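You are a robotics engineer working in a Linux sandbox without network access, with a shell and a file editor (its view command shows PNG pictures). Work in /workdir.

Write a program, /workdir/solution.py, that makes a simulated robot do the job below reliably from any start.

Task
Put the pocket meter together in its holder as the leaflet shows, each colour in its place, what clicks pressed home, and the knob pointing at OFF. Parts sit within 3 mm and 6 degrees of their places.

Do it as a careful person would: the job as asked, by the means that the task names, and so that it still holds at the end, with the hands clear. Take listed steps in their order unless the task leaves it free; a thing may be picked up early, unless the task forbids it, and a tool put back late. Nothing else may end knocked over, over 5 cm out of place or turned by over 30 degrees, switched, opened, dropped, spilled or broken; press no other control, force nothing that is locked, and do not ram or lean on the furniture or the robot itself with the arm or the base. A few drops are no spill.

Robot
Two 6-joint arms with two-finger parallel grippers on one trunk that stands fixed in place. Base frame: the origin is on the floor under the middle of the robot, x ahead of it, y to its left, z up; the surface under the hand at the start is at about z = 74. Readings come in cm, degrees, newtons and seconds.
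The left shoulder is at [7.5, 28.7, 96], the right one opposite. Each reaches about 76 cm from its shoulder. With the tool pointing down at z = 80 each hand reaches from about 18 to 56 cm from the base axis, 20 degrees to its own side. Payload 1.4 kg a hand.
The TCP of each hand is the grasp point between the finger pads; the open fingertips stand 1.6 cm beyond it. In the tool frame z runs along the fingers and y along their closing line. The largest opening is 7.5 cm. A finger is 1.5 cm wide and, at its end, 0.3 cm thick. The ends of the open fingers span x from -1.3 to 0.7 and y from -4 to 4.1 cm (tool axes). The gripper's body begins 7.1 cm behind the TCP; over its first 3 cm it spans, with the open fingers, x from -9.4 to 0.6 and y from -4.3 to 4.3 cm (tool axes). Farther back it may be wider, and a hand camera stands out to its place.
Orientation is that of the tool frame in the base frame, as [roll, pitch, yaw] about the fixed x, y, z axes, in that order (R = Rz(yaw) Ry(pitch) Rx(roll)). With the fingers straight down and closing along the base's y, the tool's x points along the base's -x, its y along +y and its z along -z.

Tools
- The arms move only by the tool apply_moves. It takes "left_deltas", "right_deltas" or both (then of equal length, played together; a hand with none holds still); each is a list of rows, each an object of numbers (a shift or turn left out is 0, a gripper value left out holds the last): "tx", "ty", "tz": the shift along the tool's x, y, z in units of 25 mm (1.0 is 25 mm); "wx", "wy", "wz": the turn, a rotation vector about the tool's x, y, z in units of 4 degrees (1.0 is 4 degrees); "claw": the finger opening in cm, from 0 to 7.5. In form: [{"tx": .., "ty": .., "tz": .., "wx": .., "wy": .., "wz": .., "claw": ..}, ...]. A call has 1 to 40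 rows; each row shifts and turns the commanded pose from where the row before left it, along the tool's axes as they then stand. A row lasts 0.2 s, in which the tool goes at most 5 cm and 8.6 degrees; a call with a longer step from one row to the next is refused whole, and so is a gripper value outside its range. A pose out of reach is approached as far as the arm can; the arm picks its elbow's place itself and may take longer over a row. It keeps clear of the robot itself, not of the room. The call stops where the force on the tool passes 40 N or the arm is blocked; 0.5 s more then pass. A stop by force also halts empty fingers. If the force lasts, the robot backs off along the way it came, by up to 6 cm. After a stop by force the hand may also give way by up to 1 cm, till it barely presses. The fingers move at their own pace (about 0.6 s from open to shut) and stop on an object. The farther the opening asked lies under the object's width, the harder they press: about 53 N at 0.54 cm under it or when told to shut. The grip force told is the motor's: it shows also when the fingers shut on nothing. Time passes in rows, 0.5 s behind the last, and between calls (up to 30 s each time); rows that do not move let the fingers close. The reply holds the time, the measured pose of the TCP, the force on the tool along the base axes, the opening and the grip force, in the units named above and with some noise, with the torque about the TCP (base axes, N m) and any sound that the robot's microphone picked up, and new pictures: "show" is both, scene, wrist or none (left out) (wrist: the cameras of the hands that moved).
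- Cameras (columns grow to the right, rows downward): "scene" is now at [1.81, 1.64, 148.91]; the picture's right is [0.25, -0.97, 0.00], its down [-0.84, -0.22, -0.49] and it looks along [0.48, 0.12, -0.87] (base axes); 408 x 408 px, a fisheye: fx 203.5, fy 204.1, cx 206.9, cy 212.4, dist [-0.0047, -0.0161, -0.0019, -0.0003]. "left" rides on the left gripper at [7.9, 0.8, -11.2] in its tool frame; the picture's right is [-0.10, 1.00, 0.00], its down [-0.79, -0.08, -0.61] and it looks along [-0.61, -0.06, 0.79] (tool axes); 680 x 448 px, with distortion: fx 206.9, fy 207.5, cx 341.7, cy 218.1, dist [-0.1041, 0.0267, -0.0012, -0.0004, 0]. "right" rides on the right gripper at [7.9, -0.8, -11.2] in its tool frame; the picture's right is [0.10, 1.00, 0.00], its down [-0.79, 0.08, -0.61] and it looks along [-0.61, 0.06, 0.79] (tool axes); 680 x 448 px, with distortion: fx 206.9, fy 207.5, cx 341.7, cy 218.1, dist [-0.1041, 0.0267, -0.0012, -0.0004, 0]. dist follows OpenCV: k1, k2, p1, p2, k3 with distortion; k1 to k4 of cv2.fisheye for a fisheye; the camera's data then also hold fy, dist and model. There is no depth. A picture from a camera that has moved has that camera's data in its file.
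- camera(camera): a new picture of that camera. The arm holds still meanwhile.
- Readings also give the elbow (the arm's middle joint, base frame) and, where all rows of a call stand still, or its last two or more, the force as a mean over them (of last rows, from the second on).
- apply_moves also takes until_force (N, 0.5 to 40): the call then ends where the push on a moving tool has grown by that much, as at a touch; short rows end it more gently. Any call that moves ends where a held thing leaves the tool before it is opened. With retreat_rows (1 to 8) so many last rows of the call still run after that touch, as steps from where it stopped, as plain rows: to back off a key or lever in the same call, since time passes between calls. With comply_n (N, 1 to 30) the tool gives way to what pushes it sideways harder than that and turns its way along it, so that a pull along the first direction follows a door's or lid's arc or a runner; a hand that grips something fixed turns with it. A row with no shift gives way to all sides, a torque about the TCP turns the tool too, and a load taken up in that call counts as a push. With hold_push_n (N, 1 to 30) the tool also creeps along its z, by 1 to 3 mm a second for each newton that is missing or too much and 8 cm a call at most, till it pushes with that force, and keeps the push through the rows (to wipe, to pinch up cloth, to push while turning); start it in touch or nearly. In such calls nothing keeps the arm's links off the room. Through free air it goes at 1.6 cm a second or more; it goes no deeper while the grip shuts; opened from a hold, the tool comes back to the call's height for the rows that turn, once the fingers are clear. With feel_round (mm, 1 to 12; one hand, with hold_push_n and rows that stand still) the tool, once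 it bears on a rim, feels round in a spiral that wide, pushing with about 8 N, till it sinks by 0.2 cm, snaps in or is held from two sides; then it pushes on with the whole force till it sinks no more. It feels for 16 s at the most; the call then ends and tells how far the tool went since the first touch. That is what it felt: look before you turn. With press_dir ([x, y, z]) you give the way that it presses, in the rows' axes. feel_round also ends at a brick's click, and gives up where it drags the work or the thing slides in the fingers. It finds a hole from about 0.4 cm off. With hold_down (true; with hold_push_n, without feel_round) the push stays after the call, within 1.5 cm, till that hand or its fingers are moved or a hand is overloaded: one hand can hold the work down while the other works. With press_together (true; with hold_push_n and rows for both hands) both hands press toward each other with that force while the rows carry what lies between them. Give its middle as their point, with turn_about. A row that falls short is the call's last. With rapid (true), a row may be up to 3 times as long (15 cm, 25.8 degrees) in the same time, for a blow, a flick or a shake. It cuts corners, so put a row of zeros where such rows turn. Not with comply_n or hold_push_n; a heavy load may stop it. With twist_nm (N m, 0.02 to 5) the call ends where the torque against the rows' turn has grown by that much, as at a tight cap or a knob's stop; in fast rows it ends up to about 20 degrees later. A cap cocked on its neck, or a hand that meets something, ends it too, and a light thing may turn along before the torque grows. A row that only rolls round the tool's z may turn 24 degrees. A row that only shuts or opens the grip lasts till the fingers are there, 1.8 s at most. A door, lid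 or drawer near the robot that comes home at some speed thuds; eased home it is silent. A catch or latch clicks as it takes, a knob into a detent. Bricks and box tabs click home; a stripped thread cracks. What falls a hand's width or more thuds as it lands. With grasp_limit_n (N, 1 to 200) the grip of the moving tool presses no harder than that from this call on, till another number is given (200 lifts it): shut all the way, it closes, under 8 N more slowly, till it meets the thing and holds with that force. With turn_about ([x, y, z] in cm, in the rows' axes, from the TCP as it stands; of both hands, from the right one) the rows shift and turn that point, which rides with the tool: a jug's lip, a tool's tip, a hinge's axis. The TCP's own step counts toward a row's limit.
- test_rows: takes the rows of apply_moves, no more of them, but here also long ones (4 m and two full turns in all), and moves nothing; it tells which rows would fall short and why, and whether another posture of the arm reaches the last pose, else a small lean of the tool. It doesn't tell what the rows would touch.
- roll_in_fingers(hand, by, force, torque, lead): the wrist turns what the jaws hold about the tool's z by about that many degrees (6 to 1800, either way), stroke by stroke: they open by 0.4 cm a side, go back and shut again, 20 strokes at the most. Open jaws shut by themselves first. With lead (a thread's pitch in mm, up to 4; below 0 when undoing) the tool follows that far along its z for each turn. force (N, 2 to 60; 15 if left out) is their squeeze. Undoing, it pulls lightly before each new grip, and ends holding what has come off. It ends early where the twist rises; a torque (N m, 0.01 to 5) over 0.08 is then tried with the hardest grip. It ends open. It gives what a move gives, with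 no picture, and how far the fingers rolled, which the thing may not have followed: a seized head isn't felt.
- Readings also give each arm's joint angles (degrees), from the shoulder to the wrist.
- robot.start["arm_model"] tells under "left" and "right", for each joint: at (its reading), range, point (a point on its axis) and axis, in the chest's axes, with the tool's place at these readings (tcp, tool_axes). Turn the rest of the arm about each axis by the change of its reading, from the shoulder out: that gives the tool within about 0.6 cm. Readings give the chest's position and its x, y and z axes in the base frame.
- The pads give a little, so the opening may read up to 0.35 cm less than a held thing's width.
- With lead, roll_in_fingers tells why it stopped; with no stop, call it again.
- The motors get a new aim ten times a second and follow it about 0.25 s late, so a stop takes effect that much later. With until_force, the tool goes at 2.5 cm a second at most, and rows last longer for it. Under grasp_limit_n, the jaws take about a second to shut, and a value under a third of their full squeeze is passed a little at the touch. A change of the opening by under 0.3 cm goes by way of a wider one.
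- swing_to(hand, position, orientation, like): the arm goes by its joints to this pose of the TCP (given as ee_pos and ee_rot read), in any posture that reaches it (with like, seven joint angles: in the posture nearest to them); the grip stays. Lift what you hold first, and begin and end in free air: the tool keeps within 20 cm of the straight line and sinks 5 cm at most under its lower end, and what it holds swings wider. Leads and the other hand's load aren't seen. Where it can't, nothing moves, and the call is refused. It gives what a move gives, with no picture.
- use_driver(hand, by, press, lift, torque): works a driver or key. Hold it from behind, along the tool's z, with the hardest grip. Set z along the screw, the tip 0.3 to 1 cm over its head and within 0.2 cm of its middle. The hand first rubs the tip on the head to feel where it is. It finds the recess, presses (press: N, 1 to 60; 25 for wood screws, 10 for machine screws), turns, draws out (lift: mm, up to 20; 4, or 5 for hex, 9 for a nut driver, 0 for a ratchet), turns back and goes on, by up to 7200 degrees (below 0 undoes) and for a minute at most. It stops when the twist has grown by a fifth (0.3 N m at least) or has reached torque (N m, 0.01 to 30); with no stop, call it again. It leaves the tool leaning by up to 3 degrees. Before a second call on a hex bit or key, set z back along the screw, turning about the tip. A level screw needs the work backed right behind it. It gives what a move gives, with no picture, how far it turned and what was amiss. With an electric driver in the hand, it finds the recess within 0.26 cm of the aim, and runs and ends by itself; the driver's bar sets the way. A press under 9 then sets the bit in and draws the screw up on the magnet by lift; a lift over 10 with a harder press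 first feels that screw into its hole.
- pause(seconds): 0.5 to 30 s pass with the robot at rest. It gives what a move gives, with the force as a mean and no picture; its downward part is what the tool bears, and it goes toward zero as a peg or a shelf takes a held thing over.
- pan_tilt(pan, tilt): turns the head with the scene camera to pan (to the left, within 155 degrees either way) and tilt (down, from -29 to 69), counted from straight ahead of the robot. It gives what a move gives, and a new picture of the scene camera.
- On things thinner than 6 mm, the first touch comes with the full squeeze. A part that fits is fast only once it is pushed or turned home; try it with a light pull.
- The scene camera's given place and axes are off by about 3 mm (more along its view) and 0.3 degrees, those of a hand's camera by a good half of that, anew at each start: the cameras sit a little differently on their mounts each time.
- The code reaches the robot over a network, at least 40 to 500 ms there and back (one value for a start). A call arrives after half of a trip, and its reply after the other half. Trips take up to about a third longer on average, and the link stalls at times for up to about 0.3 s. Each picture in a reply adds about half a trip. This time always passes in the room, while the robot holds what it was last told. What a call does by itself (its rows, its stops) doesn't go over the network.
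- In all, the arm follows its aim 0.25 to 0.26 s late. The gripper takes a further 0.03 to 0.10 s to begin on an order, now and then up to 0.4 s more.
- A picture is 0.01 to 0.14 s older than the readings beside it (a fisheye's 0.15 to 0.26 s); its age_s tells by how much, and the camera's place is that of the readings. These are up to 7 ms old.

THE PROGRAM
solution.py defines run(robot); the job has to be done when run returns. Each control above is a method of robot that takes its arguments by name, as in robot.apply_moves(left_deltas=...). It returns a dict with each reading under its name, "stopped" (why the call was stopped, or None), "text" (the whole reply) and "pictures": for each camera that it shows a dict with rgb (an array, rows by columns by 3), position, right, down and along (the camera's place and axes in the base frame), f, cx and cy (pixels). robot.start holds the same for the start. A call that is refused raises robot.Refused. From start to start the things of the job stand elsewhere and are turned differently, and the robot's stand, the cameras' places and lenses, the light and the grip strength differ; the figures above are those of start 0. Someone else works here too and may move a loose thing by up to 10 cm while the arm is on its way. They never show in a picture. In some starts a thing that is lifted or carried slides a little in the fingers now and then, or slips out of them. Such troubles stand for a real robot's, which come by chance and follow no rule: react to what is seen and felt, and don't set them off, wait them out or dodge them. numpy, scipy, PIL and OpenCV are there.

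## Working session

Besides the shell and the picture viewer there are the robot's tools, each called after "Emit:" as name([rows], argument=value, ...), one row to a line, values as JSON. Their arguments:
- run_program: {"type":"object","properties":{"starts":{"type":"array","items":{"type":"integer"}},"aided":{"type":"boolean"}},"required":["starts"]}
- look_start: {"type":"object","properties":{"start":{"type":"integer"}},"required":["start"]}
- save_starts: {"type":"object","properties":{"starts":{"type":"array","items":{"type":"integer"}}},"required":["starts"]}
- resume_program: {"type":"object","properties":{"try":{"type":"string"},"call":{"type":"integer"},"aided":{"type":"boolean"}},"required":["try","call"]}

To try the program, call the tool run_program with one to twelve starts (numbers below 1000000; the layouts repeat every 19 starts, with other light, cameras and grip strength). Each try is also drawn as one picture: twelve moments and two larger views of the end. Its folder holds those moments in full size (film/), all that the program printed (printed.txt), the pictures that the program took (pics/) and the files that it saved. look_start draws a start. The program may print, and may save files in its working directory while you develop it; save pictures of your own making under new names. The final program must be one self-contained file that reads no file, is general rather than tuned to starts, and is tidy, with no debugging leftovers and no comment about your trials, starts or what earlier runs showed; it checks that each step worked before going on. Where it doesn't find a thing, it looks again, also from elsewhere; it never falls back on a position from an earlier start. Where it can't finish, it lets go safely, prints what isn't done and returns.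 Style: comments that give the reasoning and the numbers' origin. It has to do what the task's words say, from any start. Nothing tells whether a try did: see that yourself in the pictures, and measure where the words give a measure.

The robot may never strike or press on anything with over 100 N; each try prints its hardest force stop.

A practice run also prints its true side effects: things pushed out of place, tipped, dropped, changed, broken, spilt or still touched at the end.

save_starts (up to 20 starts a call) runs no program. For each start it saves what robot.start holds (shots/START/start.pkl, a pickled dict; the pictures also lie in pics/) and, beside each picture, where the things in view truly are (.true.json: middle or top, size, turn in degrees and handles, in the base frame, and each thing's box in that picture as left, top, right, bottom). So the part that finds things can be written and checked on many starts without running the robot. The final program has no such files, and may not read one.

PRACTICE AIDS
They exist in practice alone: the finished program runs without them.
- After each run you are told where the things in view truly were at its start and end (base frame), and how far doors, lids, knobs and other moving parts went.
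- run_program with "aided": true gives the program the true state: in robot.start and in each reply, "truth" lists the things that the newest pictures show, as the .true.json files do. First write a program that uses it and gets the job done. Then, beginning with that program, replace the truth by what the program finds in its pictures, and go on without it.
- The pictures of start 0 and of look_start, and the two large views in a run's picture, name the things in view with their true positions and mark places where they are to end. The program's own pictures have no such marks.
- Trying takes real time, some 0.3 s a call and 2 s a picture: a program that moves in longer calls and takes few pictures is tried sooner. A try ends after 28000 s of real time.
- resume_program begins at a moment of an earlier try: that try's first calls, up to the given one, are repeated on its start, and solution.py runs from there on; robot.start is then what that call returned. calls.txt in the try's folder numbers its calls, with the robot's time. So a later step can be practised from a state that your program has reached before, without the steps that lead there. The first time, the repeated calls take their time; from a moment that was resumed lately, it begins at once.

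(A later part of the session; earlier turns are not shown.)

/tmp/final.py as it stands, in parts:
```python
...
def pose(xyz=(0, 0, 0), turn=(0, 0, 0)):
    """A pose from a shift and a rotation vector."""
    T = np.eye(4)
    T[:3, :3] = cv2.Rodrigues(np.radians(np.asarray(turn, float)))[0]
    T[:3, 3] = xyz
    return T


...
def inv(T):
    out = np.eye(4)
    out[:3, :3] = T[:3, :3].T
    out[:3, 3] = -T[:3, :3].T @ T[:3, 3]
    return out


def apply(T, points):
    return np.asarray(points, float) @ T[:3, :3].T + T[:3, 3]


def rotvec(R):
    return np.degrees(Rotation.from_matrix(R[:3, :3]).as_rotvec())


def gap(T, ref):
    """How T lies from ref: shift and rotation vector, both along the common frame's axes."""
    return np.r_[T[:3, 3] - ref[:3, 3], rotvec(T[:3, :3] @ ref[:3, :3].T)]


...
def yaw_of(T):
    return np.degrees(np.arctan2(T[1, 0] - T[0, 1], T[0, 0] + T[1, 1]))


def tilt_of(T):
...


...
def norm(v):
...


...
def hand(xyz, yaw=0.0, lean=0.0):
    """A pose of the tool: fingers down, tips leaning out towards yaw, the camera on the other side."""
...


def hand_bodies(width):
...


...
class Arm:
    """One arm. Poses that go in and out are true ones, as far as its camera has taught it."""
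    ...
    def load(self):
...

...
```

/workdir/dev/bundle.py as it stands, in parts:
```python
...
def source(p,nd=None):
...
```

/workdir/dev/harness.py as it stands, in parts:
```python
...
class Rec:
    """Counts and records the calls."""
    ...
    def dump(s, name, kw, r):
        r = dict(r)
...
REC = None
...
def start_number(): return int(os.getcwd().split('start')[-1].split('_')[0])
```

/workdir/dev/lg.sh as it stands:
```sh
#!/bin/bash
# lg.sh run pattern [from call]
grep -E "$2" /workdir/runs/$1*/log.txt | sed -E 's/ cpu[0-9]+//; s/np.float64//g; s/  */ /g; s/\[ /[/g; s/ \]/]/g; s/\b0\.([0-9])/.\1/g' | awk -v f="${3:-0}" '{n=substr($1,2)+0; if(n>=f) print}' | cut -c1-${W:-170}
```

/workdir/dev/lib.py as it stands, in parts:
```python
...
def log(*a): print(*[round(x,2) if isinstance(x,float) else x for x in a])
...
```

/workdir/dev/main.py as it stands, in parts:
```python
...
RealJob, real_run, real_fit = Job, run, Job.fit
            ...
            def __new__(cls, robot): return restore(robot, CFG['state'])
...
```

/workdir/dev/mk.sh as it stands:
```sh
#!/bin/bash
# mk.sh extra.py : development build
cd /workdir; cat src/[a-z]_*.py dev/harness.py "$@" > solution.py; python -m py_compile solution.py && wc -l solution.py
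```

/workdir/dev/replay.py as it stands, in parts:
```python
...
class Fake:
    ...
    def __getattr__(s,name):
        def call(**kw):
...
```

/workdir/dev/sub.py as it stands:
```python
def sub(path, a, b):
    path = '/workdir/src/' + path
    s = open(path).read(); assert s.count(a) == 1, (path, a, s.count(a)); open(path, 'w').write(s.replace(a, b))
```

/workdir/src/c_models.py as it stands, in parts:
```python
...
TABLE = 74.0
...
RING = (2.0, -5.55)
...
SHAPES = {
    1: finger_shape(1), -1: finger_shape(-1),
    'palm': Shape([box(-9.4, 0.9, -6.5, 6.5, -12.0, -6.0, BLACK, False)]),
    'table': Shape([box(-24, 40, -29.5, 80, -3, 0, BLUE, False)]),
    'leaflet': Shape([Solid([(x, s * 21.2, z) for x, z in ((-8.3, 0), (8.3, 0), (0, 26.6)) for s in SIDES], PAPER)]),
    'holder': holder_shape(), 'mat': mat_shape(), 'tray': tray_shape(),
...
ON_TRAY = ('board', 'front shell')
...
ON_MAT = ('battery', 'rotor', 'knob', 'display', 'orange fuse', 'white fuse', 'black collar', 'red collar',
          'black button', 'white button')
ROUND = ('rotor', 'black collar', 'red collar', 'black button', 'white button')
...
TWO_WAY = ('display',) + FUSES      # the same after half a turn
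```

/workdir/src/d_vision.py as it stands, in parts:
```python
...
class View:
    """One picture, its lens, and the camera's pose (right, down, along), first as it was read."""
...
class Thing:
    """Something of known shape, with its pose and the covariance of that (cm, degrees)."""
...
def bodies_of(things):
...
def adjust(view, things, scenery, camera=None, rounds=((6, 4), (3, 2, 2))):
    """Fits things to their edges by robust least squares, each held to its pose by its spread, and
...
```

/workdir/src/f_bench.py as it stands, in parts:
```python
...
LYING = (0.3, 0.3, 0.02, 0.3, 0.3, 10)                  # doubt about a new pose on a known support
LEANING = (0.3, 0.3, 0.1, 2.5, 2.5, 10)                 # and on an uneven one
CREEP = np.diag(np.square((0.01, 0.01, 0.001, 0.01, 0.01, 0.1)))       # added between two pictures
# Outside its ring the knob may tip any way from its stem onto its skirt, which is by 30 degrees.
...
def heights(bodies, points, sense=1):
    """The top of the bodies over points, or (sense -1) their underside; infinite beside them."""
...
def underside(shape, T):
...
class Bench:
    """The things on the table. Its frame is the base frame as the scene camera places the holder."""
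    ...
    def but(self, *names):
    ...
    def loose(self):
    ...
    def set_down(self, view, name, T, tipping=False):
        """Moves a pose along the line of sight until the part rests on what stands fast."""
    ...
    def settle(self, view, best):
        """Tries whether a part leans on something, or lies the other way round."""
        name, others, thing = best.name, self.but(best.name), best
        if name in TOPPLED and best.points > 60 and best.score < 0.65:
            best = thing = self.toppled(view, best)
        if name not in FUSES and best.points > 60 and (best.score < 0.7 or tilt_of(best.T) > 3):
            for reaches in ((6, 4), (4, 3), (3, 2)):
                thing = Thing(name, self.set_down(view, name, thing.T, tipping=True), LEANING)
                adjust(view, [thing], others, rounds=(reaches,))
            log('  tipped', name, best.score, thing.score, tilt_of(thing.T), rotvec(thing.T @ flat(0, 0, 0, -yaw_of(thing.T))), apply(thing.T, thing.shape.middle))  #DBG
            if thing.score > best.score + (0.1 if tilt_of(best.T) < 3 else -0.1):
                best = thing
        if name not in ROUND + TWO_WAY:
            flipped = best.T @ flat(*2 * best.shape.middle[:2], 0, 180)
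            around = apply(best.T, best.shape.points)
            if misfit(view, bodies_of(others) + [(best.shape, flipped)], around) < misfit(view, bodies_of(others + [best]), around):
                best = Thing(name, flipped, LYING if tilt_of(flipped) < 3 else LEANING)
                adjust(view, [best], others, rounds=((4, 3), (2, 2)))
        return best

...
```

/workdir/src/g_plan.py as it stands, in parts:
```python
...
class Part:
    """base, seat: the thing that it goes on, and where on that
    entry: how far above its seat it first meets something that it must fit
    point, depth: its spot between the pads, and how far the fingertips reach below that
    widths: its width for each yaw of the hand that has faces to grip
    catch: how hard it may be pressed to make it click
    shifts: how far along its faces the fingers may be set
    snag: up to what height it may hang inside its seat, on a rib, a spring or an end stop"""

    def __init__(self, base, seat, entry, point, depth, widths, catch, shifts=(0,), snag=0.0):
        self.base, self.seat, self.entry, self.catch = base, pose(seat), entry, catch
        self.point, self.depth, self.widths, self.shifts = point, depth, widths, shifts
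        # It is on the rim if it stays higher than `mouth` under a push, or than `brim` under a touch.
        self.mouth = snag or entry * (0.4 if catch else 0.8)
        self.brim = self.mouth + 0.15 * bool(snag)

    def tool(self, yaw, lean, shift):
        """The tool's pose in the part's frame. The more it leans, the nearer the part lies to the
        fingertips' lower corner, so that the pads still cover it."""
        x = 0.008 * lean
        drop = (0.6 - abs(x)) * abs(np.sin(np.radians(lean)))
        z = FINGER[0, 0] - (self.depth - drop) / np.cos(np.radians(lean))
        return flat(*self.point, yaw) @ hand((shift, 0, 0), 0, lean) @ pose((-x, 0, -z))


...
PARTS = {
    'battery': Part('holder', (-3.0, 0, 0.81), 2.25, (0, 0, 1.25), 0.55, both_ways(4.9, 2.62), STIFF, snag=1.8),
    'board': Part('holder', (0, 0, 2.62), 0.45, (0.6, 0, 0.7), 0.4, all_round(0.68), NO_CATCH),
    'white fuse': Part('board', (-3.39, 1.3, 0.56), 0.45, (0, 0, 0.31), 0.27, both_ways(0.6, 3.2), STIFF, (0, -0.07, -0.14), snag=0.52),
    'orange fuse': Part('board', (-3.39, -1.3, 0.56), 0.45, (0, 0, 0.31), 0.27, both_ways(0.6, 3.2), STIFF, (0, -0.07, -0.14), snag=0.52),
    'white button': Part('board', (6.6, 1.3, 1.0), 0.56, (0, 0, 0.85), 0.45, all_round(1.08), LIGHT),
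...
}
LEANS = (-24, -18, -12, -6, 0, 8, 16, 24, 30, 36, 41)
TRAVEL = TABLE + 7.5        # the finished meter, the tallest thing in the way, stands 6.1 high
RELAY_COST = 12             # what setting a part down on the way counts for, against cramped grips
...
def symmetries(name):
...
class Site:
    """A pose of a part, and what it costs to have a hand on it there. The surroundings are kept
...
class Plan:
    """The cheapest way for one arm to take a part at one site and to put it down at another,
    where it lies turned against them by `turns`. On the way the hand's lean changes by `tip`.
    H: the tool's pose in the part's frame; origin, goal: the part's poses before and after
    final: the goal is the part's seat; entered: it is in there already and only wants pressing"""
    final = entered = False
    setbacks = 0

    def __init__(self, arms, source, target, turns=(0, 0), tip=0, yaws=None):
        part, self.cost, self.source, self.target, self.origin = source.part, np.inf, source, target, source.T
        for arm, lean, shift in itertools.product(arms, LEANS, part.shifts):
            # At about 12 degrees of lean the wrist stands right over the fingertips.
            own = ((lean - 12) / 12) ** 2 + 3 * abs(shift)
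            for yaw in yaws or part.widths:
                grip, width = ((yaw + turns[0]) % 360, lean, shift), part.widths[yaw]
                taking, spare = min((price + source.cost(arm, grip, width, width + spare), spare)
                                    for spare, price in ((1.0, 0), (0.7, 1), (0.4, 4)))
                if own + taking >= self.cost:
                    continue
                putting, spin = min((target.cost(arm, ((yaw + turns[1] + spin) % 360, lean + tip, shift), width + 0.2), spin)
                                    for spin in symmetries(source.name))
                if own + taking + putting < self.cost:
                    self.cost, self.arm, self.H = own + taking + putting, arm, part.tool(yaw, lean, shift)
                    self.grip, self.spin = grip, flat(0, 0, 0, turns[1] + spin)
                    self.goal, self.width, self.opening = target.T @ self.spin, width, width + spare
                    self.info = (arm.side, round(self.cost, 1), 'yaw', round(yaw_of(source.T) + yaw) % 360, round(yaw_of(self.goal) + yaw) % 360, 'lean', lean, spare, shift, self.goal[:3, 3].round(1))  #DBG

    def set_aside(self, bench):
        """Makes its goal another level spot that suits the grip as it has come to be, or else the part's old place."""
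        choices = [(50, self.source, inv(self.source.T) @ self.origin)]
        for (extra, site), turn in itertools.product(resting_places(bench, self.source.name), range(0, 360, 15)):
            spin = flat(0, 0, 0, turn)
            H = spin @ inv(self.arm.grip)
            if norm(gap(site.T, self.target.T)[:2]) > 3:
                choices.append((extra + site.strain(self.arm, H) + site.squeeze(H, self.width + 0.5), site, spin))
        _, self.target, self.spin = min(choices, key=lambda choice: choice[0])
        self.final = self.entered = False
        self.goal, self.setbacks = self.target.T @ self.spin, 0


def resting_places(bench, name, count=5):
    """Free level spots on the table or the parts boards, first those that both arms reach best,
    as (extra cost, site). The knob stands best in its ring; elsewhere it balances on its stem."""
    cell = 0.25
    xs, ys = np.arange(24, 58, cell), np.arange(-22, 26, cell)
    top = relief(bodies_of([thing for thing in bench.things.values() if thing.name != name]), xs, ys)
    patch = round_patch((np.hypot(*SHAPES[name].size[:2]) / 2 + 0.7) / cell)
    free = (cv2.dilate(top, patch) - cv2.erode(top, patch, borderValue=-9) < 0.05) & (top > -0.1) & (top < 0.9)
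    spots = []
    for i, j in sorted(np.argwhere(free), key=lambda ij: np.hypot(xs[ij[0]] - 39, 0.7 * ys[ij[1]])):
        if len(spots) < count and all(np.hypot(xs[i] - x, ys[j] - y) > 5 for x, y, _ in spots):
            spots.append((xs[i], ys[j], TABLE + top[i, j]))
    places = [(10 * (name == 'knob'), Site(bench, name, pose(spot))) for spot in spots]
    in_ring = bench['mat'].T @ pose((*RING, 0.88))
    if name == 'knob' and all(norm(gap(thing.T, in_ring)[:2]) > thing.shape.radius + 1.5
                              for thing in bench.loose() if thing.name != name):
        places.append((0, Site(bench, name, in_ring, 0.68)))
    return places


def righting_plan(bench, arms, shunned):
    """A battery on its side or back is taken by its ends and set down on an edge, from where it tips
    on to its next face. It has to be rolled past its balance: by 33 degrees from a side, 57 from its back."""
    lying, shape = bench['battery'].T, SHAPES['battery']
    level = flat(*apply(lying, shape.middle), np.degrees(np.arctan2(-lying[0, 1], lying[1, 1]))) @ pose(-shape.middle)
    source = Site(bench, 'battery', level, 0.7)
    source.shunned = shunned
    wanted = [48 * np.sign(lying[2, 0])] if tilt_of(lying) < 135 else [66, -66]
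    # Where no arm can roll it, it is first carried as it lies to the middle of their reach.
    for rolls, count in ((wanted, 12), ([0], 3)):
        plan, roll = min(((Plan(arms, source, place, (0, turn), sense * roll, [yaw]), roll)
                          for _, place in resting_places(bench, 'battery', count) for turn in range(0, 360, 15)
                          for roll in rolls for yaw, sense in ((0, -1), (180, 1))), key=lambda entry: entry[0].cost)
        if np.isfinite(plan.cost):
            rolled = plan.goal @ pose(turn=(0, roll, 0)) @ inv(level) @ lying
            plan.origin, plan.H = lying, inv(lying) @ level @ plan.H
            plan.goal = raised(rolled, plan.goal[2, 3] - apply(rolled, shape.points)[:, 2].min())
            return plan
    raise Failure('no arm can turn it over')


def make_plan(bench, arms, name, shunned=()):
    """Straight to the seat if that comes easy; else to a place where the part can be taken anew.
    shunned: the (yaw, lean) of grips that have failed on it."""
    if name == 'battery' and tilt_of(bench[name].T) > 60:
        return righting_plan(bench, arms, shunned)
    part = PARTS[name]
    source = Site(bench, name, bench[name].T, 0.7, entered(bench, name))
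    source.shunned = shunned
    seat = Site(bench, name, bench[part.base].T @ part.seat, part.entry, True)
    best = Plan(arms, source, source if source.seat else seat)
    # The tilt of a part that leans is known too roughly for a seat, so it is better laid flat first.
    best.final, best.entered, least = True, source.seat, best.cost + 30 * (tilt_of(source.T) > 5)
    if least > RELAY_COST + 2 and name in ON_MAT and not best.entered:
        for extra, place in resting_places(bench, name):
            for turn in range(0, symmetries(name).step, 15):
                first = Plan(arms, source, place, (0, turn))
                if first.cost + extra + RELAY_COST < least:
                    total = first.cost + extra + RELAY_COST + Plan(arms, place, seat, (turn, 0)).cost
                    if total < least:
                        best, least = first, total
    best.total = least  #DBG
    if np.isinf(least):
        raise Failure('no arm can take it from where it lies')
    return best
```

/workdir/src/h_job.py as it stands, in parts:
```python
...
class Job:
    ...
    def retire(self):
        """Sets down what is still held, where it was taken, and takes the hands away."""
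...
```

```bash
cd /workdir && export OMP_NUM_THREADS=1 OPENBLAS_NUM_THREADS=1 && cat > dev/t_front.py <<'E'
exec(open('/workdir/dev/lib.py').read())
L=pickle.load(open('/tmp/looks_040_start289.pkl','rb')); l=L[246]
v=View({**l['pic'],'rgb':l['rgb']}); v.T=l['T']; v.riders=[(s,inv(l['mount'])@T) for s,T in hand_bodies(l['width'])]
b=Bench(); b.things={k:Thing(k,T) for k,(T,sd) in l['things'].items()}
for k,(T,sd) in l['things'].items(): b[k].seated=sd
n='front shell'; t=b[n]
def show(tag,t): print(tag, round(t.score,2), t.points, apply(inv(b['holder'].T)@t.T,t.shape.middle), rotvec(inv(b['holder'].T)@t.T))
show('start',t); print('truth',np.array([39.2,19.2,77.2])-[38.5,13,74])
for k in range(4):
    t=Thing(n,t.T,(0.3,0.3,0.5,6,6,10)); adjust(v,[t],b.but(n),rounds=((6,4),(3,2))); show('free',t)
E
python dev/t_front.py; python dev/t_ov.py 040_start289 300 330 100 246
```

```text
start 0.0 0 [-0.104  0.02   8.328] [-0.34  -0.019  0.382]
truth [0.7 6.2 3.2]
free 0.14 474 [-0.243  0.304  8.538] [1.074 1.076 0.961]
free 0.17 481 [-0.071  0.423  8.349] [ 0.076 -0.19   2.831]
free 0.19 479 [-0.114  0.443  8.405] [1.415 0.36  2.574]
free 0.19 482 [-0.103  0.387  8.412] [1.161 0.546 1.981]
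```

View /tmp/a.png

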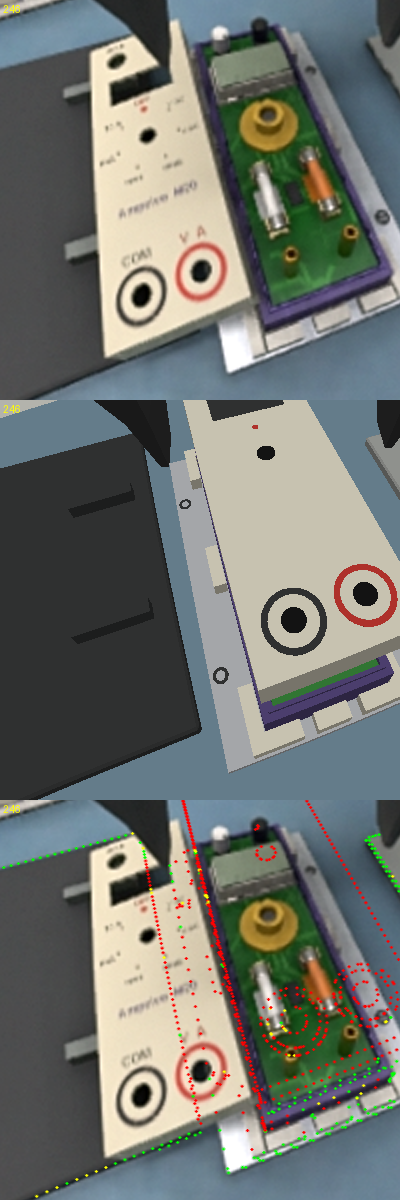

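```bash
cd /workdir && export OMP_NUM_THREADS=1 OPENBLAS_NUM_THREADS=1 && sed -i "s/^n='front shell'; t=b\[n\]/n='front shell'; t=Thing(n,flat(40.044,19.823,75.831,.73))/" dev/t_front.py && cat >> dev/t_front.py <<'E'
b.things[n]=t
for k in range(3):
    t=Thing(n,b.set_down(v,n,t.T,tipping=True),LEANING); show('tip',t); adjust(v,[t],b.but(n),rounds=((4,3),)); show('  fit',t)
E
python dev/t_front.py
```

```text
start 0.0 0 [0.808 6.395 2.734] [ 0.    -0.     1.347]
truth [0.7 6.2 3.2]
free 0.96 396 [0.707 6.251 3.224] [-8.938 -0.095  1.506]
free 0.96 403 [0.7   6.245 3.246] [-9.109 -0.075  1.489]
free 0.95 412 [0.699 6.244 3.246] [-9.155 -0.062  1.494]
free 0.95 412 [0.699 6.244 3.247] [-9.155 -0.059  1.496]
tip 0.0 0 [0.772 6.262 3.126] [-0.163  3.796  1.803]
  fit 0.93 366 [0.718 6.261 3.188] [-8.665 -0.097  1.481]
tip 0.0 0 [1.04  6.342 2.651] [ 4.769 -0.012  1.478]
  fit 0.9 356 [0.761 6.29  3.072] [-7.625 -0.373  1.369]
tip 0.0 0 [1.013 6.354 2.651] [4.559 0.095 1.362]
  fit 0.9 353 [0.759 6.289 3.077] [-7.67  -0.342  1.379]
```

```bash
cd /workdir && export OMP_NUM_THREADS=1 OPENBLAS_NUM_THREADS=1 && cat > /tmp/ed.py <<'E'
exec(open('dev/sub.py').read())
sub('f_bench.py','''LEANING = (0.3, 0.3, 0.1, 2.5, 2.5, 10)                 # and on an uneven one
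''','''LEANING = (0.3, 0.3, 0.1, 2.5, 2.5, 10)                 # on an uneven one
PERCHED = (0.3, 0.3, 0.5, 6, 6, 10)                     # and on anything at all
''')
sub('f_bench.py','''                best = thing
        if name not in ROUND + TWO_WAY:''','''                best = thing
        if name in ON_TRAY and best.points > 150:       # these are big enough to show their height and tilt unaided
            for thing in dict.fromkeys((best, thing)):
                for _ in range(2):
                    thing = Thing(name, thing.T, PERCHED)
                    adjust(view, [thing], others, rounds=((6, 4), (3, 2)))
                log('  perched', name, best.score, thing.score, tilt_of(thing.T), apply(thing.T, thing.shape.middle))  #DBG
                if thing.score > best.score + 0.08 * (tilt_of(best.T) < 3) and tilt_of(thing.T) > 2:
                    best = thing
        if name not in ROUND + TWO_WAY:''')
sub('g_plan.py','''    shifts: how far along its faces the fingers may be set
''','''    shifts: how far along its faces the fingers may be set to seat it
''')
sub('g_plan.py','''        self.point, self.depth, self.widths, self.shifts = point, depth, widths, shifts
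''','''        self.point, self.depth, self.widths, self.shifts = point, depth, widths, [(x, 0, 0) for x in shifts]
''')
sub('g_plan.py','hand((shift, 0, 0), 0, lean)','hand(shift, 0, lean)')
sub('g_plan.py','''    H: the tool's pose in the part's frame; origin, goal: the part's poses before and after
''','''    makeshift: the fingers may take it off its middle, and by its upper edge alone
    H: the tool's pose in the part's frame; origin, goal: the part's poses before and after
''')
sub('g_plan.py','''tip=0, yaws=None):
        part, self.cost, self.source, self.target, self.origin = source.part, np.inf, source, target, source.T
        for arm, lean, shift in itertools.product(arms, LEANS, part.shifts):
            # At about 12 degrees of lean the wrist stands right over the fingertips.
            own = ((lean - 12) / 12) ** 2 + 3 * abs(shift)
''','''tip=0, yaws=None, makeshift=False):
        part, self.cost, self.source, self.target, self.origin = source.part, np.inf, source, target, source.T
        reach = 4.0 if source.name == 'front shell' else 0.25 * min(part.widths.values())
        shifts = list(itertools.product((0, -reach, reach), [0], (0, 0.8 * part.depth))) if makeshift else part.shifts
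        for arm, lean, shift in itertools.product(arms, LEANS, shifts):
            # At about 12 degrees of lean the wrist stands right over the fingertips.
            own = ((lean - 12) / 12) ** 2 + 3 * norm(shift)
''')
sub('g_plan.py','''    as (extra cost, site). The knob stands best in its ring; elsewhere it balances on its stem."""''','''    as (extra cost, site, turn). Outside its ring the knob balances on its stem."""''')
sub('g_plan.py','''    places = [(10 * (name == 'knob'), Site(bench, name, pose(spot))) for spot in spots]
    in_ring = bench['mat'].T @ pose((*RING, 0.88))
    if name == 'knob' and all(norm(gap(thing.T, in_ring)[:2]) > thing.shape.radius + 1.5
                              for thing in bench.loose() if thing.name != name):
        places.append((0, Site(bench, name, in_ring, 0.68)))
    return places
''','''    places = [(10 * (name == 'knob'), Site(bench, name, pose(spot)), 15) for spot in spots]
    if name in BERTHS:
        support, spot, entry, step = BERTHS[name]
        berth = bench[support].T @ pose(spot)
        others = bodies_of([thing for thing in bench.loose() if thing.name != name])
        if heights(others, underside(SHAPES[name], berth)).max() < TABLE:
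            places.append((0, Site(bench, name, berth, entry), step))
    return [(extra, site, turn) for extra, site, step in places for turn in range(0, 360, step)]
''')
sub('g_plan.py','''LEANS = (''','''# Places that the parts boards keep for a part: board, spot, entry, and the steps in which it may be turned there.
BERTHS = {'knob': ('mat', (*RING, 0.88), 0.68, 15), 'board': ('tray', (0, -4.5, 1.8), 0, 180),
          'front shell': ('tray', (0, 4.2, 0.8), 0, 180)}
LEANS = (''')
sub('g_plan.py','''        for (extra, site), turn in itertools.product(resting_places(bench, self.source.name), range(0, 360, 15)):''','''        for extra, site, turn in resting_places(bench, self.source.name):''')
sub('g_plan.py','''for _, place in resting_places(bench, 'battery', count) for turn in range(0, 360, 15)''','''for _, place, turn in resting_places(bench, 'battery', count)''')
sub('g_plan.py','''    # The tilt of a part that leans is known too roughly for a seat, so it is better laid flat first.
    best.final, best.entered, least = True, source.seat, best.cost + 30 * (tilt_of(source.T) > 5)
    if least > RELAY_COST + 2 and name in ON_MAT and not best.entered:
        for extra, place in resting_places(bench, name):
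            for turn in range(0, symmetries(name).step, 15):
                first = Plan(arms, source, place, (0, turn))
''','''    # The tilt of a small part that leans is known too roughly for a seat, so it is better laid flat first.
    best.final, best.entered, least = True, source.seat, best.cost + 30 * (tilt_of(source.T) > 5 and name in ON_MAT)
    for makeshift, bearable in ((False, RELAY_COST + 2), (True, 45)):
        for extra, place, turn in resting_places(bench, name) if least > bearable and not best.entered else ():
            if turn < symmetries(name).step:
                first = Plan(arms, source, place, (0, turn), makeshift=makeshift)
''')
E
python /tmp/ed.py && cat > dev/t_berth.py <<'E'
exec(open('/workdir/dev/lib.py').read())
def state(p):
    n,things,arms,active=pickle.load(open(p,'rb')); b=Bench(); b.things={}
    for k,d in things.items(): t=Thing(k,d['T']); t.__dict__.update(d); b.things[k]=t
    A=[]
    for d in arms: a=Arm.__new__(Arm); a.__dict__.update(d); A.append(a)
    return b,A
if __name__=='__main__':
  for p in sorted(glob.glob('/workdir/runs/040*/state_battery.pkl')):
    b,A=state(p); print([( (inv(b['tray'].T)@b[n].T)[:3,3].round(1), round(yaw_of(inv(b['tray'].T)@b[n].T))) for n in ON_TRAY])
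  import time
  b,A=state('/workdir/runs/040_start289/state_front_shell.pkl'); n='front shell'
  for m,r in (((.7,6.244,3.247),(-9.15,0,1.5)),((.8,6.39,2.82),(-5.4,-1.1,1.3)),((.8,6.2,2.6),(3,0,0)),((.8,6.1,2.6),(3,0,0)),((0.5,2,5),(-10,0,5))):
    b[n].T=b['holder'].T@pose(m,r)@pose(-SHAPES[n].middle); t0=time.time()
    try: p=make_plan(b,A,n); print(p.final,p.info,p.total,time.time()-t0)
    except Failure as e: print(e,time.time()-t0)
E
python dev/t_berth.py
```

```text
[(array([-0. , -4.5,  1.8]), 0), (array([0. , 4.2, 0.9]), 0)]
[(array([ 0. , -4.5,  1.8]), 0), (array([-0. ,  4.2,  0.8]), 0)]
[(array([-0. , -3.8,  1.8]), 0), (array([0. , 4.9, 0.8]), 0)]
[(array([-0. , -4.6,  1.8]), 0), (array([-0. ,  4.1,  0.9]), 0)]
[(array([ 0. , -4.6,  1.8]), 0), (array([-0. ,  4.2,  0.9]), 0)]
[(array([ 0. , -4.6,  1.8]), 0), (array([-0. ,  4.1,  0.9]), 0)]
[(array([-0. , -4.6,  1.8]), 0), (array([-0. ,  4.1,  0.8]), 0)]
[(array([-0. , -4.6,  1.8]), 0), (array([-0. ,  4.1,  0.8]), 0)]
True ('left', np.float64(0.4), 'yaw', 1, 359, 'lean', 16, 1.0, (0, 0, 0), array([39.2, 13.4, 76.8])) 0.4135795375814625 0.08028864860534668
True ('left', np.float64(21.3), 'yaw', 1, 359, 'lean', 8, 0.7, (0, 0, 0), array([39.2, 13.4, 76.8])) 21.33272618736117 0.15780186653137207
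no arm can take it from where it lies 0.3223538398742676
no arm can take it from where it lies 0.32070159912109375
True ('left', np.float64(0.4), 'yaw', 4, 359, 'lean', 16, 1.0, (0, 0, 0), array([39.2, 13.4, 76.8])) 0.4495246823972743 0.07059717178344727
```

```bash
cd /workdir && export OMP_NUM_THREADS=1 OPENBLAS_NUM_THREADS=1 && cat > /tmp/ed.py <<'E'
exec(open('dev/sub.py').read())
sub('g_plan.py','''        reach = 4.0 if source.name == 'front shell' else 0.25 * min(part.widths.values())
        shifts = list(itertools.product((0, -reach, reach), [0], (0, 0.8 * part.depth))) if makeshift else part.shifts
''','''        along, up = (4.0, 0.9) if source.name == 'front shell' else (0.25 * min(part.widths.values()), 0.8 * part.depth)
        shifts = list(itertools.product((0, -along, along), [0], (0, up))) if makeshift else part.shifts
''')
E
python /tmp/ed.py; python dev/t_berth.py | tail -5
cat > dev/drop.txt <<'E'
_rng = np.random.default_rng(start_number()); _todo = set(CFG.get('drops', PARTS)); _armed = [None]
_put = RealJob.put
def put(job, name, plan):
    if name in _todo and not plan.entered: _todo.discard(name); _armed[0] = plan.arm
    return _put(job, name, plan)
RealJob.put = put
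def _moves(s, **kw):
    arm = _armed[0]; call = Rec.__getattr__(s, 'apply_moves')
    if not arm: return call(**kw)
    _armed[0] = None; rows = kw[arm.side + '_deltas']; k = int(min(_rng.integers(6, 16), len(rows) - 3))
    rows = rows[:k + 2]; rows[k]['claw'] = min(7.5, arm.width + 0.7)
    r = dict(call(**{**kw, arm.side + '_deltas': rows})); r['stopped'] = 'the held thing left the tool'; log('INJECT', arm.held.name, k)
    return r
Rec.apply_moves = _moves
_search = RealJob.search
_N = {'meter board':'board','display block':'display','switch rotor':'rotor','block battery':'battery','meter front shell':'front shell','range knob':'knob','black socket collar':'black collar','red socket collar':'red collar'}
_fit = RealJob.fit
def fit(job, name):
    try: _fit(job, name)
    except Failure as e:
        if 'upto' in str(e) or name in ('board', 'front shell'): raise
        print('FAILED', name, e, REC.n); log('FAILED', name, e); a = job.active; job.retire(); job.active = a
RealJob.fit = fit
E
python - <<'E'
import json; json.dump({'maxcalls':900,'code':open('/workdir/dev/drop.txt').read()},open('/workdir/dev/cfg.json','w'))
E
bash dev/mk.sh dev/main.py
```

```text
True ('left', np.float64(0.4), 'yaw', 1, 359, 'lean', 16, 1.0, (0, 0, 0), array([39.2, 13.4, 76.8])) 0.4135795375814625 0.09987449645996094
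True ('left', np.float64(21.3), 'yaw', 1, 359, 'lean', 8, 0.7, (0, 0, 0), array([39.2, 13.4, 76.8])) 21.33272618736117 0.1827254295349121
False ('left', np.float64(26.9), 'yaw', 359, 2, 'lean', 8, 0.4, (0, 0, 0.9), array([41.6, 31.5, 74.8])) 39.13705640912976 0.40625596046447754
False ('left', np.float64(23.9), 'yaw', 359, 2, 'lean', 8, 0.7, (0, 0, 0.9), array([41.6, 31.5, 74.8])) 36.138150123924184 0.40583109855651855
True ('left', np.float64(0.4), 'yaw', 4, 359, 'lean', 16, 1.0, (0, 0, 0), array([39.2, 13.4, 76.8])) 0.4495246823972743 0.08628392219543457
2053 solution.py
```

Emit:
run_program(starts=[289,292,285], aided=true)

```text
start 289: the program ran to its end; ended at 772 s after 522 calls; force stops 0; side effects: none; picture: runs/042_start289/film.png
truly, at the start (base frame, cm): meter board middle [41.2, 22.3, 77.1], turned -87.0 degrees; display block middle [42.6, -11.9, 75.5], turned 36.0 degrees; switch rotor middle [32.5, 1.1, 75.5], turned -14.0 degrees; block battery middle [41.8, -0.7, 75.6], turned -90.0 degrees; white fuse middle [25.4, -3.3, 75.9], turned -90.0 degrees; orange fuse middle [25.4, 0.7, 75.9], turned -90.0 degrees; white button middle [28.1, -7.2, 75.5], turned 160.0 degrees; black button middle [22.9, -10.5, 75.5], turned -32.0 degrees; meter front shell middle [40.8, 31.0, 75.7], turned -87.0 degrees; range knob middle [35.7, -8.3, 75.9], turned 35.0 degrees; black socket collar middle [37.8, -4.3, 75.3], turned -3.0 degrees; red socket collar middle [34.0, -4.5, 75.3], turned 77.0 degrees; parts board middle [33.6, -5.4, 75.0], turned -90.0 degrees; meter back shell middle [38.5, 13.0, 75.8], turned -90.0 degrees; folded grey t-shirt middle [36.9, -33.7, 76.9], turned -89.0 degrees; parts board middle [41.0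, 26.8, 74.9], turned -87.0 degrees
truly, at the end (base frame, cm): meter board middle [41.4, 22.4, 77.1], turned -87.0 degrees; display block middle [42.6, -11.9, 75.5], turned 36.0 degrees; switch rotor middle [32.5, 1.1, 75.5], turned -14.0 degrees; block battery middle [35.5, 13.0, 76.0], turned -91.0 degrees; white fuse middle [25.4, -3.3, 75.9], turned -90.0 degrees; orange fuse middle [25.4, 0.7, 75.9], turned -90.0 degrees; white button middle [28.1, -7.2, 75.5], turned 160.0 degrees; black button middle [22.9, -10.5, 75.5], turned -32.0 degrees; meter front shell middle [40.8, 31.0, 75.7], turned -87.0 degrees; range knob middle [35.7, -8.3, 75.9], turned 35.0 degrees; black socket collar middle [37.8, -4.3, 75.3], turned -3.0 degrees; red socket collar middle [34.0, -4.5, 75.3], turned 77.0 degrees; remote control middle [24.5, -55.5, 74.8], turned -88.0 degrees; folded grey t-shirt middle [36.9, -33.7, 76.9], turned -89.0 degrees; mended tuner middle [40.3, -55.0, 74.9], turned -2.0 degrees; folded grey t-shirt middle [37.6, -33.4, 74.9], turned -91.0 degrees
FAILED battery it could not be gripped 67
Stopped at board: it would not go home.
Not in place: battery, board, white fuse, orange fuse, white button, black button, rotor, display, front shell, knob, black collar, red collar.

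start 292: the program ran to its end; ended at 1621 s after 851 calls; force stops 2, the hardest at 40 N; side effects: none; picture: runs/042_start292/film.png
truly, at the start (base frame, cm): meter board middle [47.5, 15.8, 77.1], turned -80.0 degrees; display block middle [50.7, -14.9, 75.5], turned -21.0 degrees; switch rotor middle [38.2, -12.4, 75.5], turned 29.0 degrees; block battery middle [49.5, -7.2, 75.6], turned -87.0 degrees; white fuse middle [33.3, -10.8, 75.9], turned -87.0 degrees; orange fuse middle [33.1, -6.8, 75.9], turned -87.0 degrees; white button middle [39.7, -20.2, 75.5], turned 15.0 degrees; black button middle [32.2, -18.9, 75.5], turned -72.0 degrees; meter front shell middle [45.9, 24.4, 75.7], turned -80.0 degrees; range knob middle [43.8, -17.8, 76.0], turned -87.0 degrees; black socket collar middle [37.8, -6.9, 75.3], turned 2.0 degrees; red socket collar middle [44.7, -14.0, 75.3], turned -120.0 degrees; parts board middle [41.6, -12.4, 75.0], turned -87.0 degrees; meter back shell middle [48.5, 3.0, 75.8], turned -90.0 degrees; folded grey t-shirt middle [46.9, -43.7, 76.9], turned -89.0 degrees; folded grey t-shirt middle [47.6, -43.4, 74.9], turned -91.0 degrees
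truly, at the end (base frame, cm): 
FAILED orange fuse no arm can take it from where it lies 207
FAILED white button it could not be gripped 300
FAILED display it would not go home 820
Stopped at front shell: it is nowhere to be seen.
Not in place: orange fuse, white button, display, front shell, knob, black collar, red collar.

start 285: the program ran to its end; ended at 1852 s after 901 calls; force stops 0; side effects: mt collar red is still touched; picture: runs/042_start285/film.png
truly, at the start (base frame, cm): meter board middle [52.6, 20.1, 77.1], turned -84.0 degrees; display block middle [54.9, -2.5, 75.5], turned 58.0 degrees; switch rotor middle [48.6, -9.7, 75.5], turned -81.0 degrees; block battery middle [44.7, -3.9, 75.6], turned -67.0 degrees; white fuse middle [39.8, -8.0, 75.9], turned -87.0 degrees; orange fuse middle [39.6, -4.0, 75.9], turned -87.0 degrees; white button middle [37.3, -10.8, 75.5], turned -28.0 degrees; black button middle [42.1, -10.2, 75.5], turned -180.0 degrees; meter front shell middle [51.6, 28.8, 75.7], turned -84.0 degrees; range knob middle [50.5, -14.8, 76.0], turned -87.0 degrees; red socket collar middle [54.2, -16.9, 75.3], turned -162.0 degrees; remote control middle [34.5, -60.5, 74.8], turned -88.0 degrees; folded grey t-shirt middle [46.9, -38.7, 76.9], turned -89.0 degrees; meter back shell middle [48.5, 8.0, 75.8], turned -90.0 degrees; folded grey t-shirt middle [47.6, -38.4, 74.9], turned -91.0 degrees; parts board middle [52.1, 24.6, 74.9], turned -84.0 degrees
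truly, at the end (base frame, cm): meter board middle [38.9, 1.7, 75.9], turned -121.0 degrees; display block middle [55.2, -2.8, 75.5], turned 58.0 degrees; switch rotor middle [48.7, 1.4, 74.7], turned -71.0 degrees; white fuse middle [36.6, 4.5, 75.3], turned -61.0 degrees; orange fuse middle [35.3, 2.3, 75.4], turned 75.0 degrees; white button middle [45.2, -0.5, 76.8], turned -17.0 degrees; black button middle [43.2, -0.7, 75.7], turned -26.0 degrees; meter front shell middle [48.5, 8.0, 77.7], turned -90.0 degrees; range knob middle [49.1, 8.0, 79.0], turned -90.0 degrees; black socket collar middle [41.9, 9.3, 79.1], turned -88.0 degrees; red socket collar middle [41.9, 6.7, 80.3], turned -113.0 degrees; meter back shell middle [48.5, 8.0, 75.8], turned -90.0 degrees; parts board middle [48.5, -9.8, 75.0], turned -86.0 degrees; parts board middle [52.1, 24.6, 74.9], turned -84.0 degrees; pocket meter leaflet middle [79.3, 13.1, 87.3], turned -100.0 degrees
FAILED black button it could not be gripped 672
FAILED rotor it could not be gripped 712
FAILED display it could not be gripped 749
 line 1158, in look
    view = arm.picture()
  File "solution.py", line 778, in picture
    reply = self.robot.camera(camera=self.side)
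  File "solution.py", line 1997, in call
    if s.n > globals().get('CFG', {}).get('maxcalls', 640): raise RuntimeError('too many calls')
                                                            ^^^^^^^^^^^^^^^^^^^^^^^^^^^^^^^^^^^^
RuntimeError: too many calls
```

```bash
cd /workdir; W=150 dev/lg.sh 042_start289 'INJECT|FAILED|PLAN|find|  in |press|SEAT|down|shut|tipped|toppled|LABEL|BACK|RESTORE' 0 | head -60
```

```text
[8 13s] find board merit .42 score .84 511 [41.92 22.73 75.82] 1.98 .2 [[.42, .84], [.31, .23], [.26, .84]]
[8 13s] find front shell merit .98 score .95 399 [41.61 31.44 74.85] 1.86 .17 [[.98, .95], [.87, .5], [.86, .95], [.71, .37], [.62, .34]]
[13 27s] find battery merit .69 score .82 178 [42.32 -.32 74.8] -1.25 .18 [[.69, .82], [.48, .52], [.47, .57], [.46, .53], [.42, .28]]
[13 27s] find rotor merit .87 score .97 122 [33.05 1.61 74.8] -.0 .07 [[.87, .97]]
[13 27s] toppled knob .36 [(.77, 28), (.71, 27), (.51, 30), (.5, 29), (.62, 26), (.46, 29), (.58, 24), (.77, 29), (.5, 30), (.78, 29)]
[13 27s] tipped knob .78 .77 29.83 [-29.83 .47 0.] [36.11 -7.83 75.87]
[13 27s] find knob merit .57 score .77 145 [36.1 -8.38 74.92] 127.39 29.83 [[.6, .26], [.59, .28], [.58, .28], [.57, .35], [.55, .27]]
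[13 27s] find display merit .33 score .71 156 [43.03 -11.5 74.8] 125.84 .04 [[.33, .7], [.26, .37], [.25, .29], [.21, .48], [.21, .39]]
[13 27s] find orange fuse merit .52 score .73 56 [25.92 1.28 75.55] -1.92 .01 [[.52, .73], [.39, .71]]
[13 27s] find white fuse merit .66 score .68 50 [25.85 -2.75 75.69] .01 .01 [[.66, .66]]
[13 27s] find black collar merit .92 score .91 65 [38.31 -3.9 74.8] -.0 .03 [[.92, .91]]
[13 27s] find red collar merit .82 score .79 70 [34.5 -4.01 74.8] .0 .03 [[.82, .79]]
[13 27s] find black button merit .51 score .96 39 [23.32 -9.87 74.8] -.0 .03 [[.51, .96], [.35, .06]]
[13 27s] find white button merit .53 score .89 56 [28.51 -6.59 74.8] .0 .04 [[.53, .89]]
[15 32s] tipped display .63 .63 .52 [.1 -.51 -0.] [43.05 -11.5 75.5]
[15 32s] find display merit .32 score .63 109 [43.05 -11.51 74.8] 125.15 .03 [[.32, .67], [.31, .44], [.29, .67], [.25, .55], [.22, .29]]
[17 35s] tipped display .67 .66 .72 [.56 -.44 0.] [42.83 -11.27 75.51]
[17 35s] tipped display .33 .66 .77 [.57 -.51 0.] [42.83 -11.26 75.51]
[17 35s] find display merit .22 score .66 177 [42.83 -11.26 74.82] 125.74 .77 [[.25, .18], [.23, .12], [.22, .29], [.21, .17], [.21, .16]]
[17 35s] PLAN battery True ('left', (1.5), 'yaw', 269, 269, 'lean', 8, 1.0, (0, 0, 0), array([36.1, 13.5, 74.8]))
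[24 53s] down [-.31 .14 -.36 .54 .5 -.02]
[29 60s] shut 2.59 2.62 22.4
[32 66s] INJECT battery 10
[36 70s] toppled battery .54 [(.56, 0), (.52, 90), (.53, 0), (.47, 90), (.46, 0), (.17, 0), (.44, 90), (.2, 0), (.37, 0), (.31, 90)]
[36 70s] tipped battery .54 .56 1.16 [.25 -1.13 0.] [35.98 13.42 75.74]
[36 70s] find battery merit .35 score .54 192 [36.03 13.42 74.82] -1.45 .02 [[.35, .55], [.3, .46], [.25, .46], [.23, .2]]
[36 70s] PLAN battery True ('left', (1.8), 'yaw', 269, 269, 'lean', 8, 1.0, (0, 0, 0), array([36. , 13.4, 74.8]))
[39 77s] toppled battery .39 [(.45, 0), (.19, 0), (.29, 0), (.24, 90), (.2, 0), (.4, 0), (.28, 90), (.13, 0), (.29, 90), (.31, 90)]
[39 77s] tipped battery .39 .56 33.71 [33.71 .06 -0.] [35.92 13.69 76.74]
[39 77s] PLAN battery False ('left', (.8), 'yaw', 267, 315, 'lean', 16, 1.0, (0, 0, 0), array([39. , .5, 74.8]))
[42 83s] toppled battery .51 [(.42, 0), (.53, 90), (.41, 0), (.37, 90), (.21, 0), (.38, 0), (.19, 0), (.15, 0), (.19, 0), (.38, 90)]
[42 83s] tipped battery .51 .57 35.18 [33.64 10.28 -0.] [35.8 13.51 76.78]
[42 83s] PLAN battery False ('right', (2.5), 'yaw', 86, 30, 'lean', 8, 1.0, (0, 0, 0), array([31.5, -10. , 74.8]))
[46 101s] toppled battery .27 [(.18, 0), (.2, 90), (.19, 0), (.11, 0), (.11, 90), (.26, 90), (.23, 0), (.28, 90), (.22, 0), (.19, 90)]
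[46 101s] tipped battery .27 .16 8.6 [-6.73 5.35 0.] [36.12 11.81 77.83]
[46 101s] toppled battery .28 [(.26, 0), (.18, 0), (.12, 90), (.26, 90), (.22, 0), (.19, 0), (.19, 90), (.2, 90), (.15, 90), (.15, 0)]
[46 101s] tipped battery .28 .11 31.86 [-31.69 -3.27 -0.] [36.5 13.45 77.26]
[46 101s] find battery merit .2 score .18 225 [36.1 12.82 77.05] -3.36 .12 [[.25, .11], [.25, .18], [.2, .11], [.2, .24], [.18, .12]]
[49 116s] toppled battery .57 [(.57, 0), (.5, 90), (.54, 0), (.49, 90), (.43, 0), (.18, 0), (.36, 0), (.2, 0), (.4, 90), (.25, 90)]
[49 116s] tipped battery .57 .58 1.0 [.42 -.9 0.] [36.02 13.36 75.67]
[49 116s] find battery merit .35 score .57 183 [36.04 13.36 74.82] -2.21 .03 [[.35, .57], [.29, .44], [.25, .42], [.24, .21], [.2, .23]]
[49 116s] PLAN battery True ('right', (1.9), 'yaw', 88, 88, 'lean', 16, 1.0, (0, 0, 0), array([36. , 13.4, 74.8]))
[53 130s] toppled battery .3 [(.29, 0), (.13, 90), (.27, 0), (.3, 0), (.2, 90), (.19, 0), (.3, 0), (.26, 90), (.17, 0), (.18, 90)]
[53 130s] tipped battery .3 .27 12.86 [-3.56 12.36 -0.] [35.99 12.38 78.03]
[53 130s] toppled battery .3 [(.29, 0), (.15, 90), (.14, 0), (.17, 0), (.19, 90), (.34, 0), (.26, 90), (.19, 0), (.25, 90), (.13, 90)]
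[53 130s] tipped battery .3 .29 14.59 [-1.67 14.5 0.] [35.75 13.78 76.06]
[53 130s] find battery merit .27 score .3 213 [36.02 12.38 77.05] -1.0 .04 [[.27, .29], [.2, .09], [.2, .17], [.19, .36], [.18, .14]]
[56 144s] toppled battery .57 [(.57, 0), (.48, 90), (.54, 0), (.45, 90), (.44, 0), (.14, 0), (.32, 0), (.18, 0), (.27, 90), (.46, 90)]
[56 144s] tipped battery .57 .57 .67 [.18 -.65 0.] [36.03 13.39 75.68]
[56 144s] find battery merit .36 score .57 181 [36.04 13.39 74.82] -1.24 .02 [[.36, .58], [.3, .49], [.25, .43], [.24, .18]]
[56 144s] PLAN battery True ('left', (1.8), 'yaw', 269, 269, 'lean', 8, 1.0, (0, 0, 0), array([36. , 13.4, 74.8]))
[59 151s] toppled battery .39 [(.47, 0), (.3, 0), (.2, 0), (.28, 90), (.3, 0), (.19, 0), (.27, 90), (.39, 0), (.31, 90), (.13, 0)]
[59 151s] tipped battery .39 .57 31.89 [31.82 2.17 -0.] [35.87 13.66 76.79]
[59 151s] PLAN battery False ('left', (.8), 'yaw', 266, 315, 'lean', 16, 1.0, (0, 0, 0), array([39. , .5, 74.8]))
[62 157s] toppled battery .54 [(.47, 0), (.51, 90), (.43, 0), (.21, 0), (.29, 90), (.39, 0), (.35, 90), (.43, 0), (.13, 0), (.1, 0)]
[62 157s] tipped battery .54 .57 34.4 [33.31 8.6 0.] [35.79 13.52 76.7]
[64 160s] toppled battery .5 [(.43, 0), (.36, 90), (.25, 90), (.23, 0), (.38, 0), (.35, 0), (.27, 90), (.14, 0), (.16, 0), (.24, 90)]
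[64 160s] tipped battery .5 .51 16.51 [.81 16.49 0.] [35.88 13.47 76.21]
[64 160s] toppled battery .53 [(.43, 0), (.43, 90), (.39, 0), (.28, 90), (.24, 0), (.35, 0), (.26, 90), (.11, 0), (.18, 0), (.25, 90)]
[64 160s] tipped battery .53 .53 18.97 [1.04 18.94 -0.] [35.81 13.48 76.29]
```

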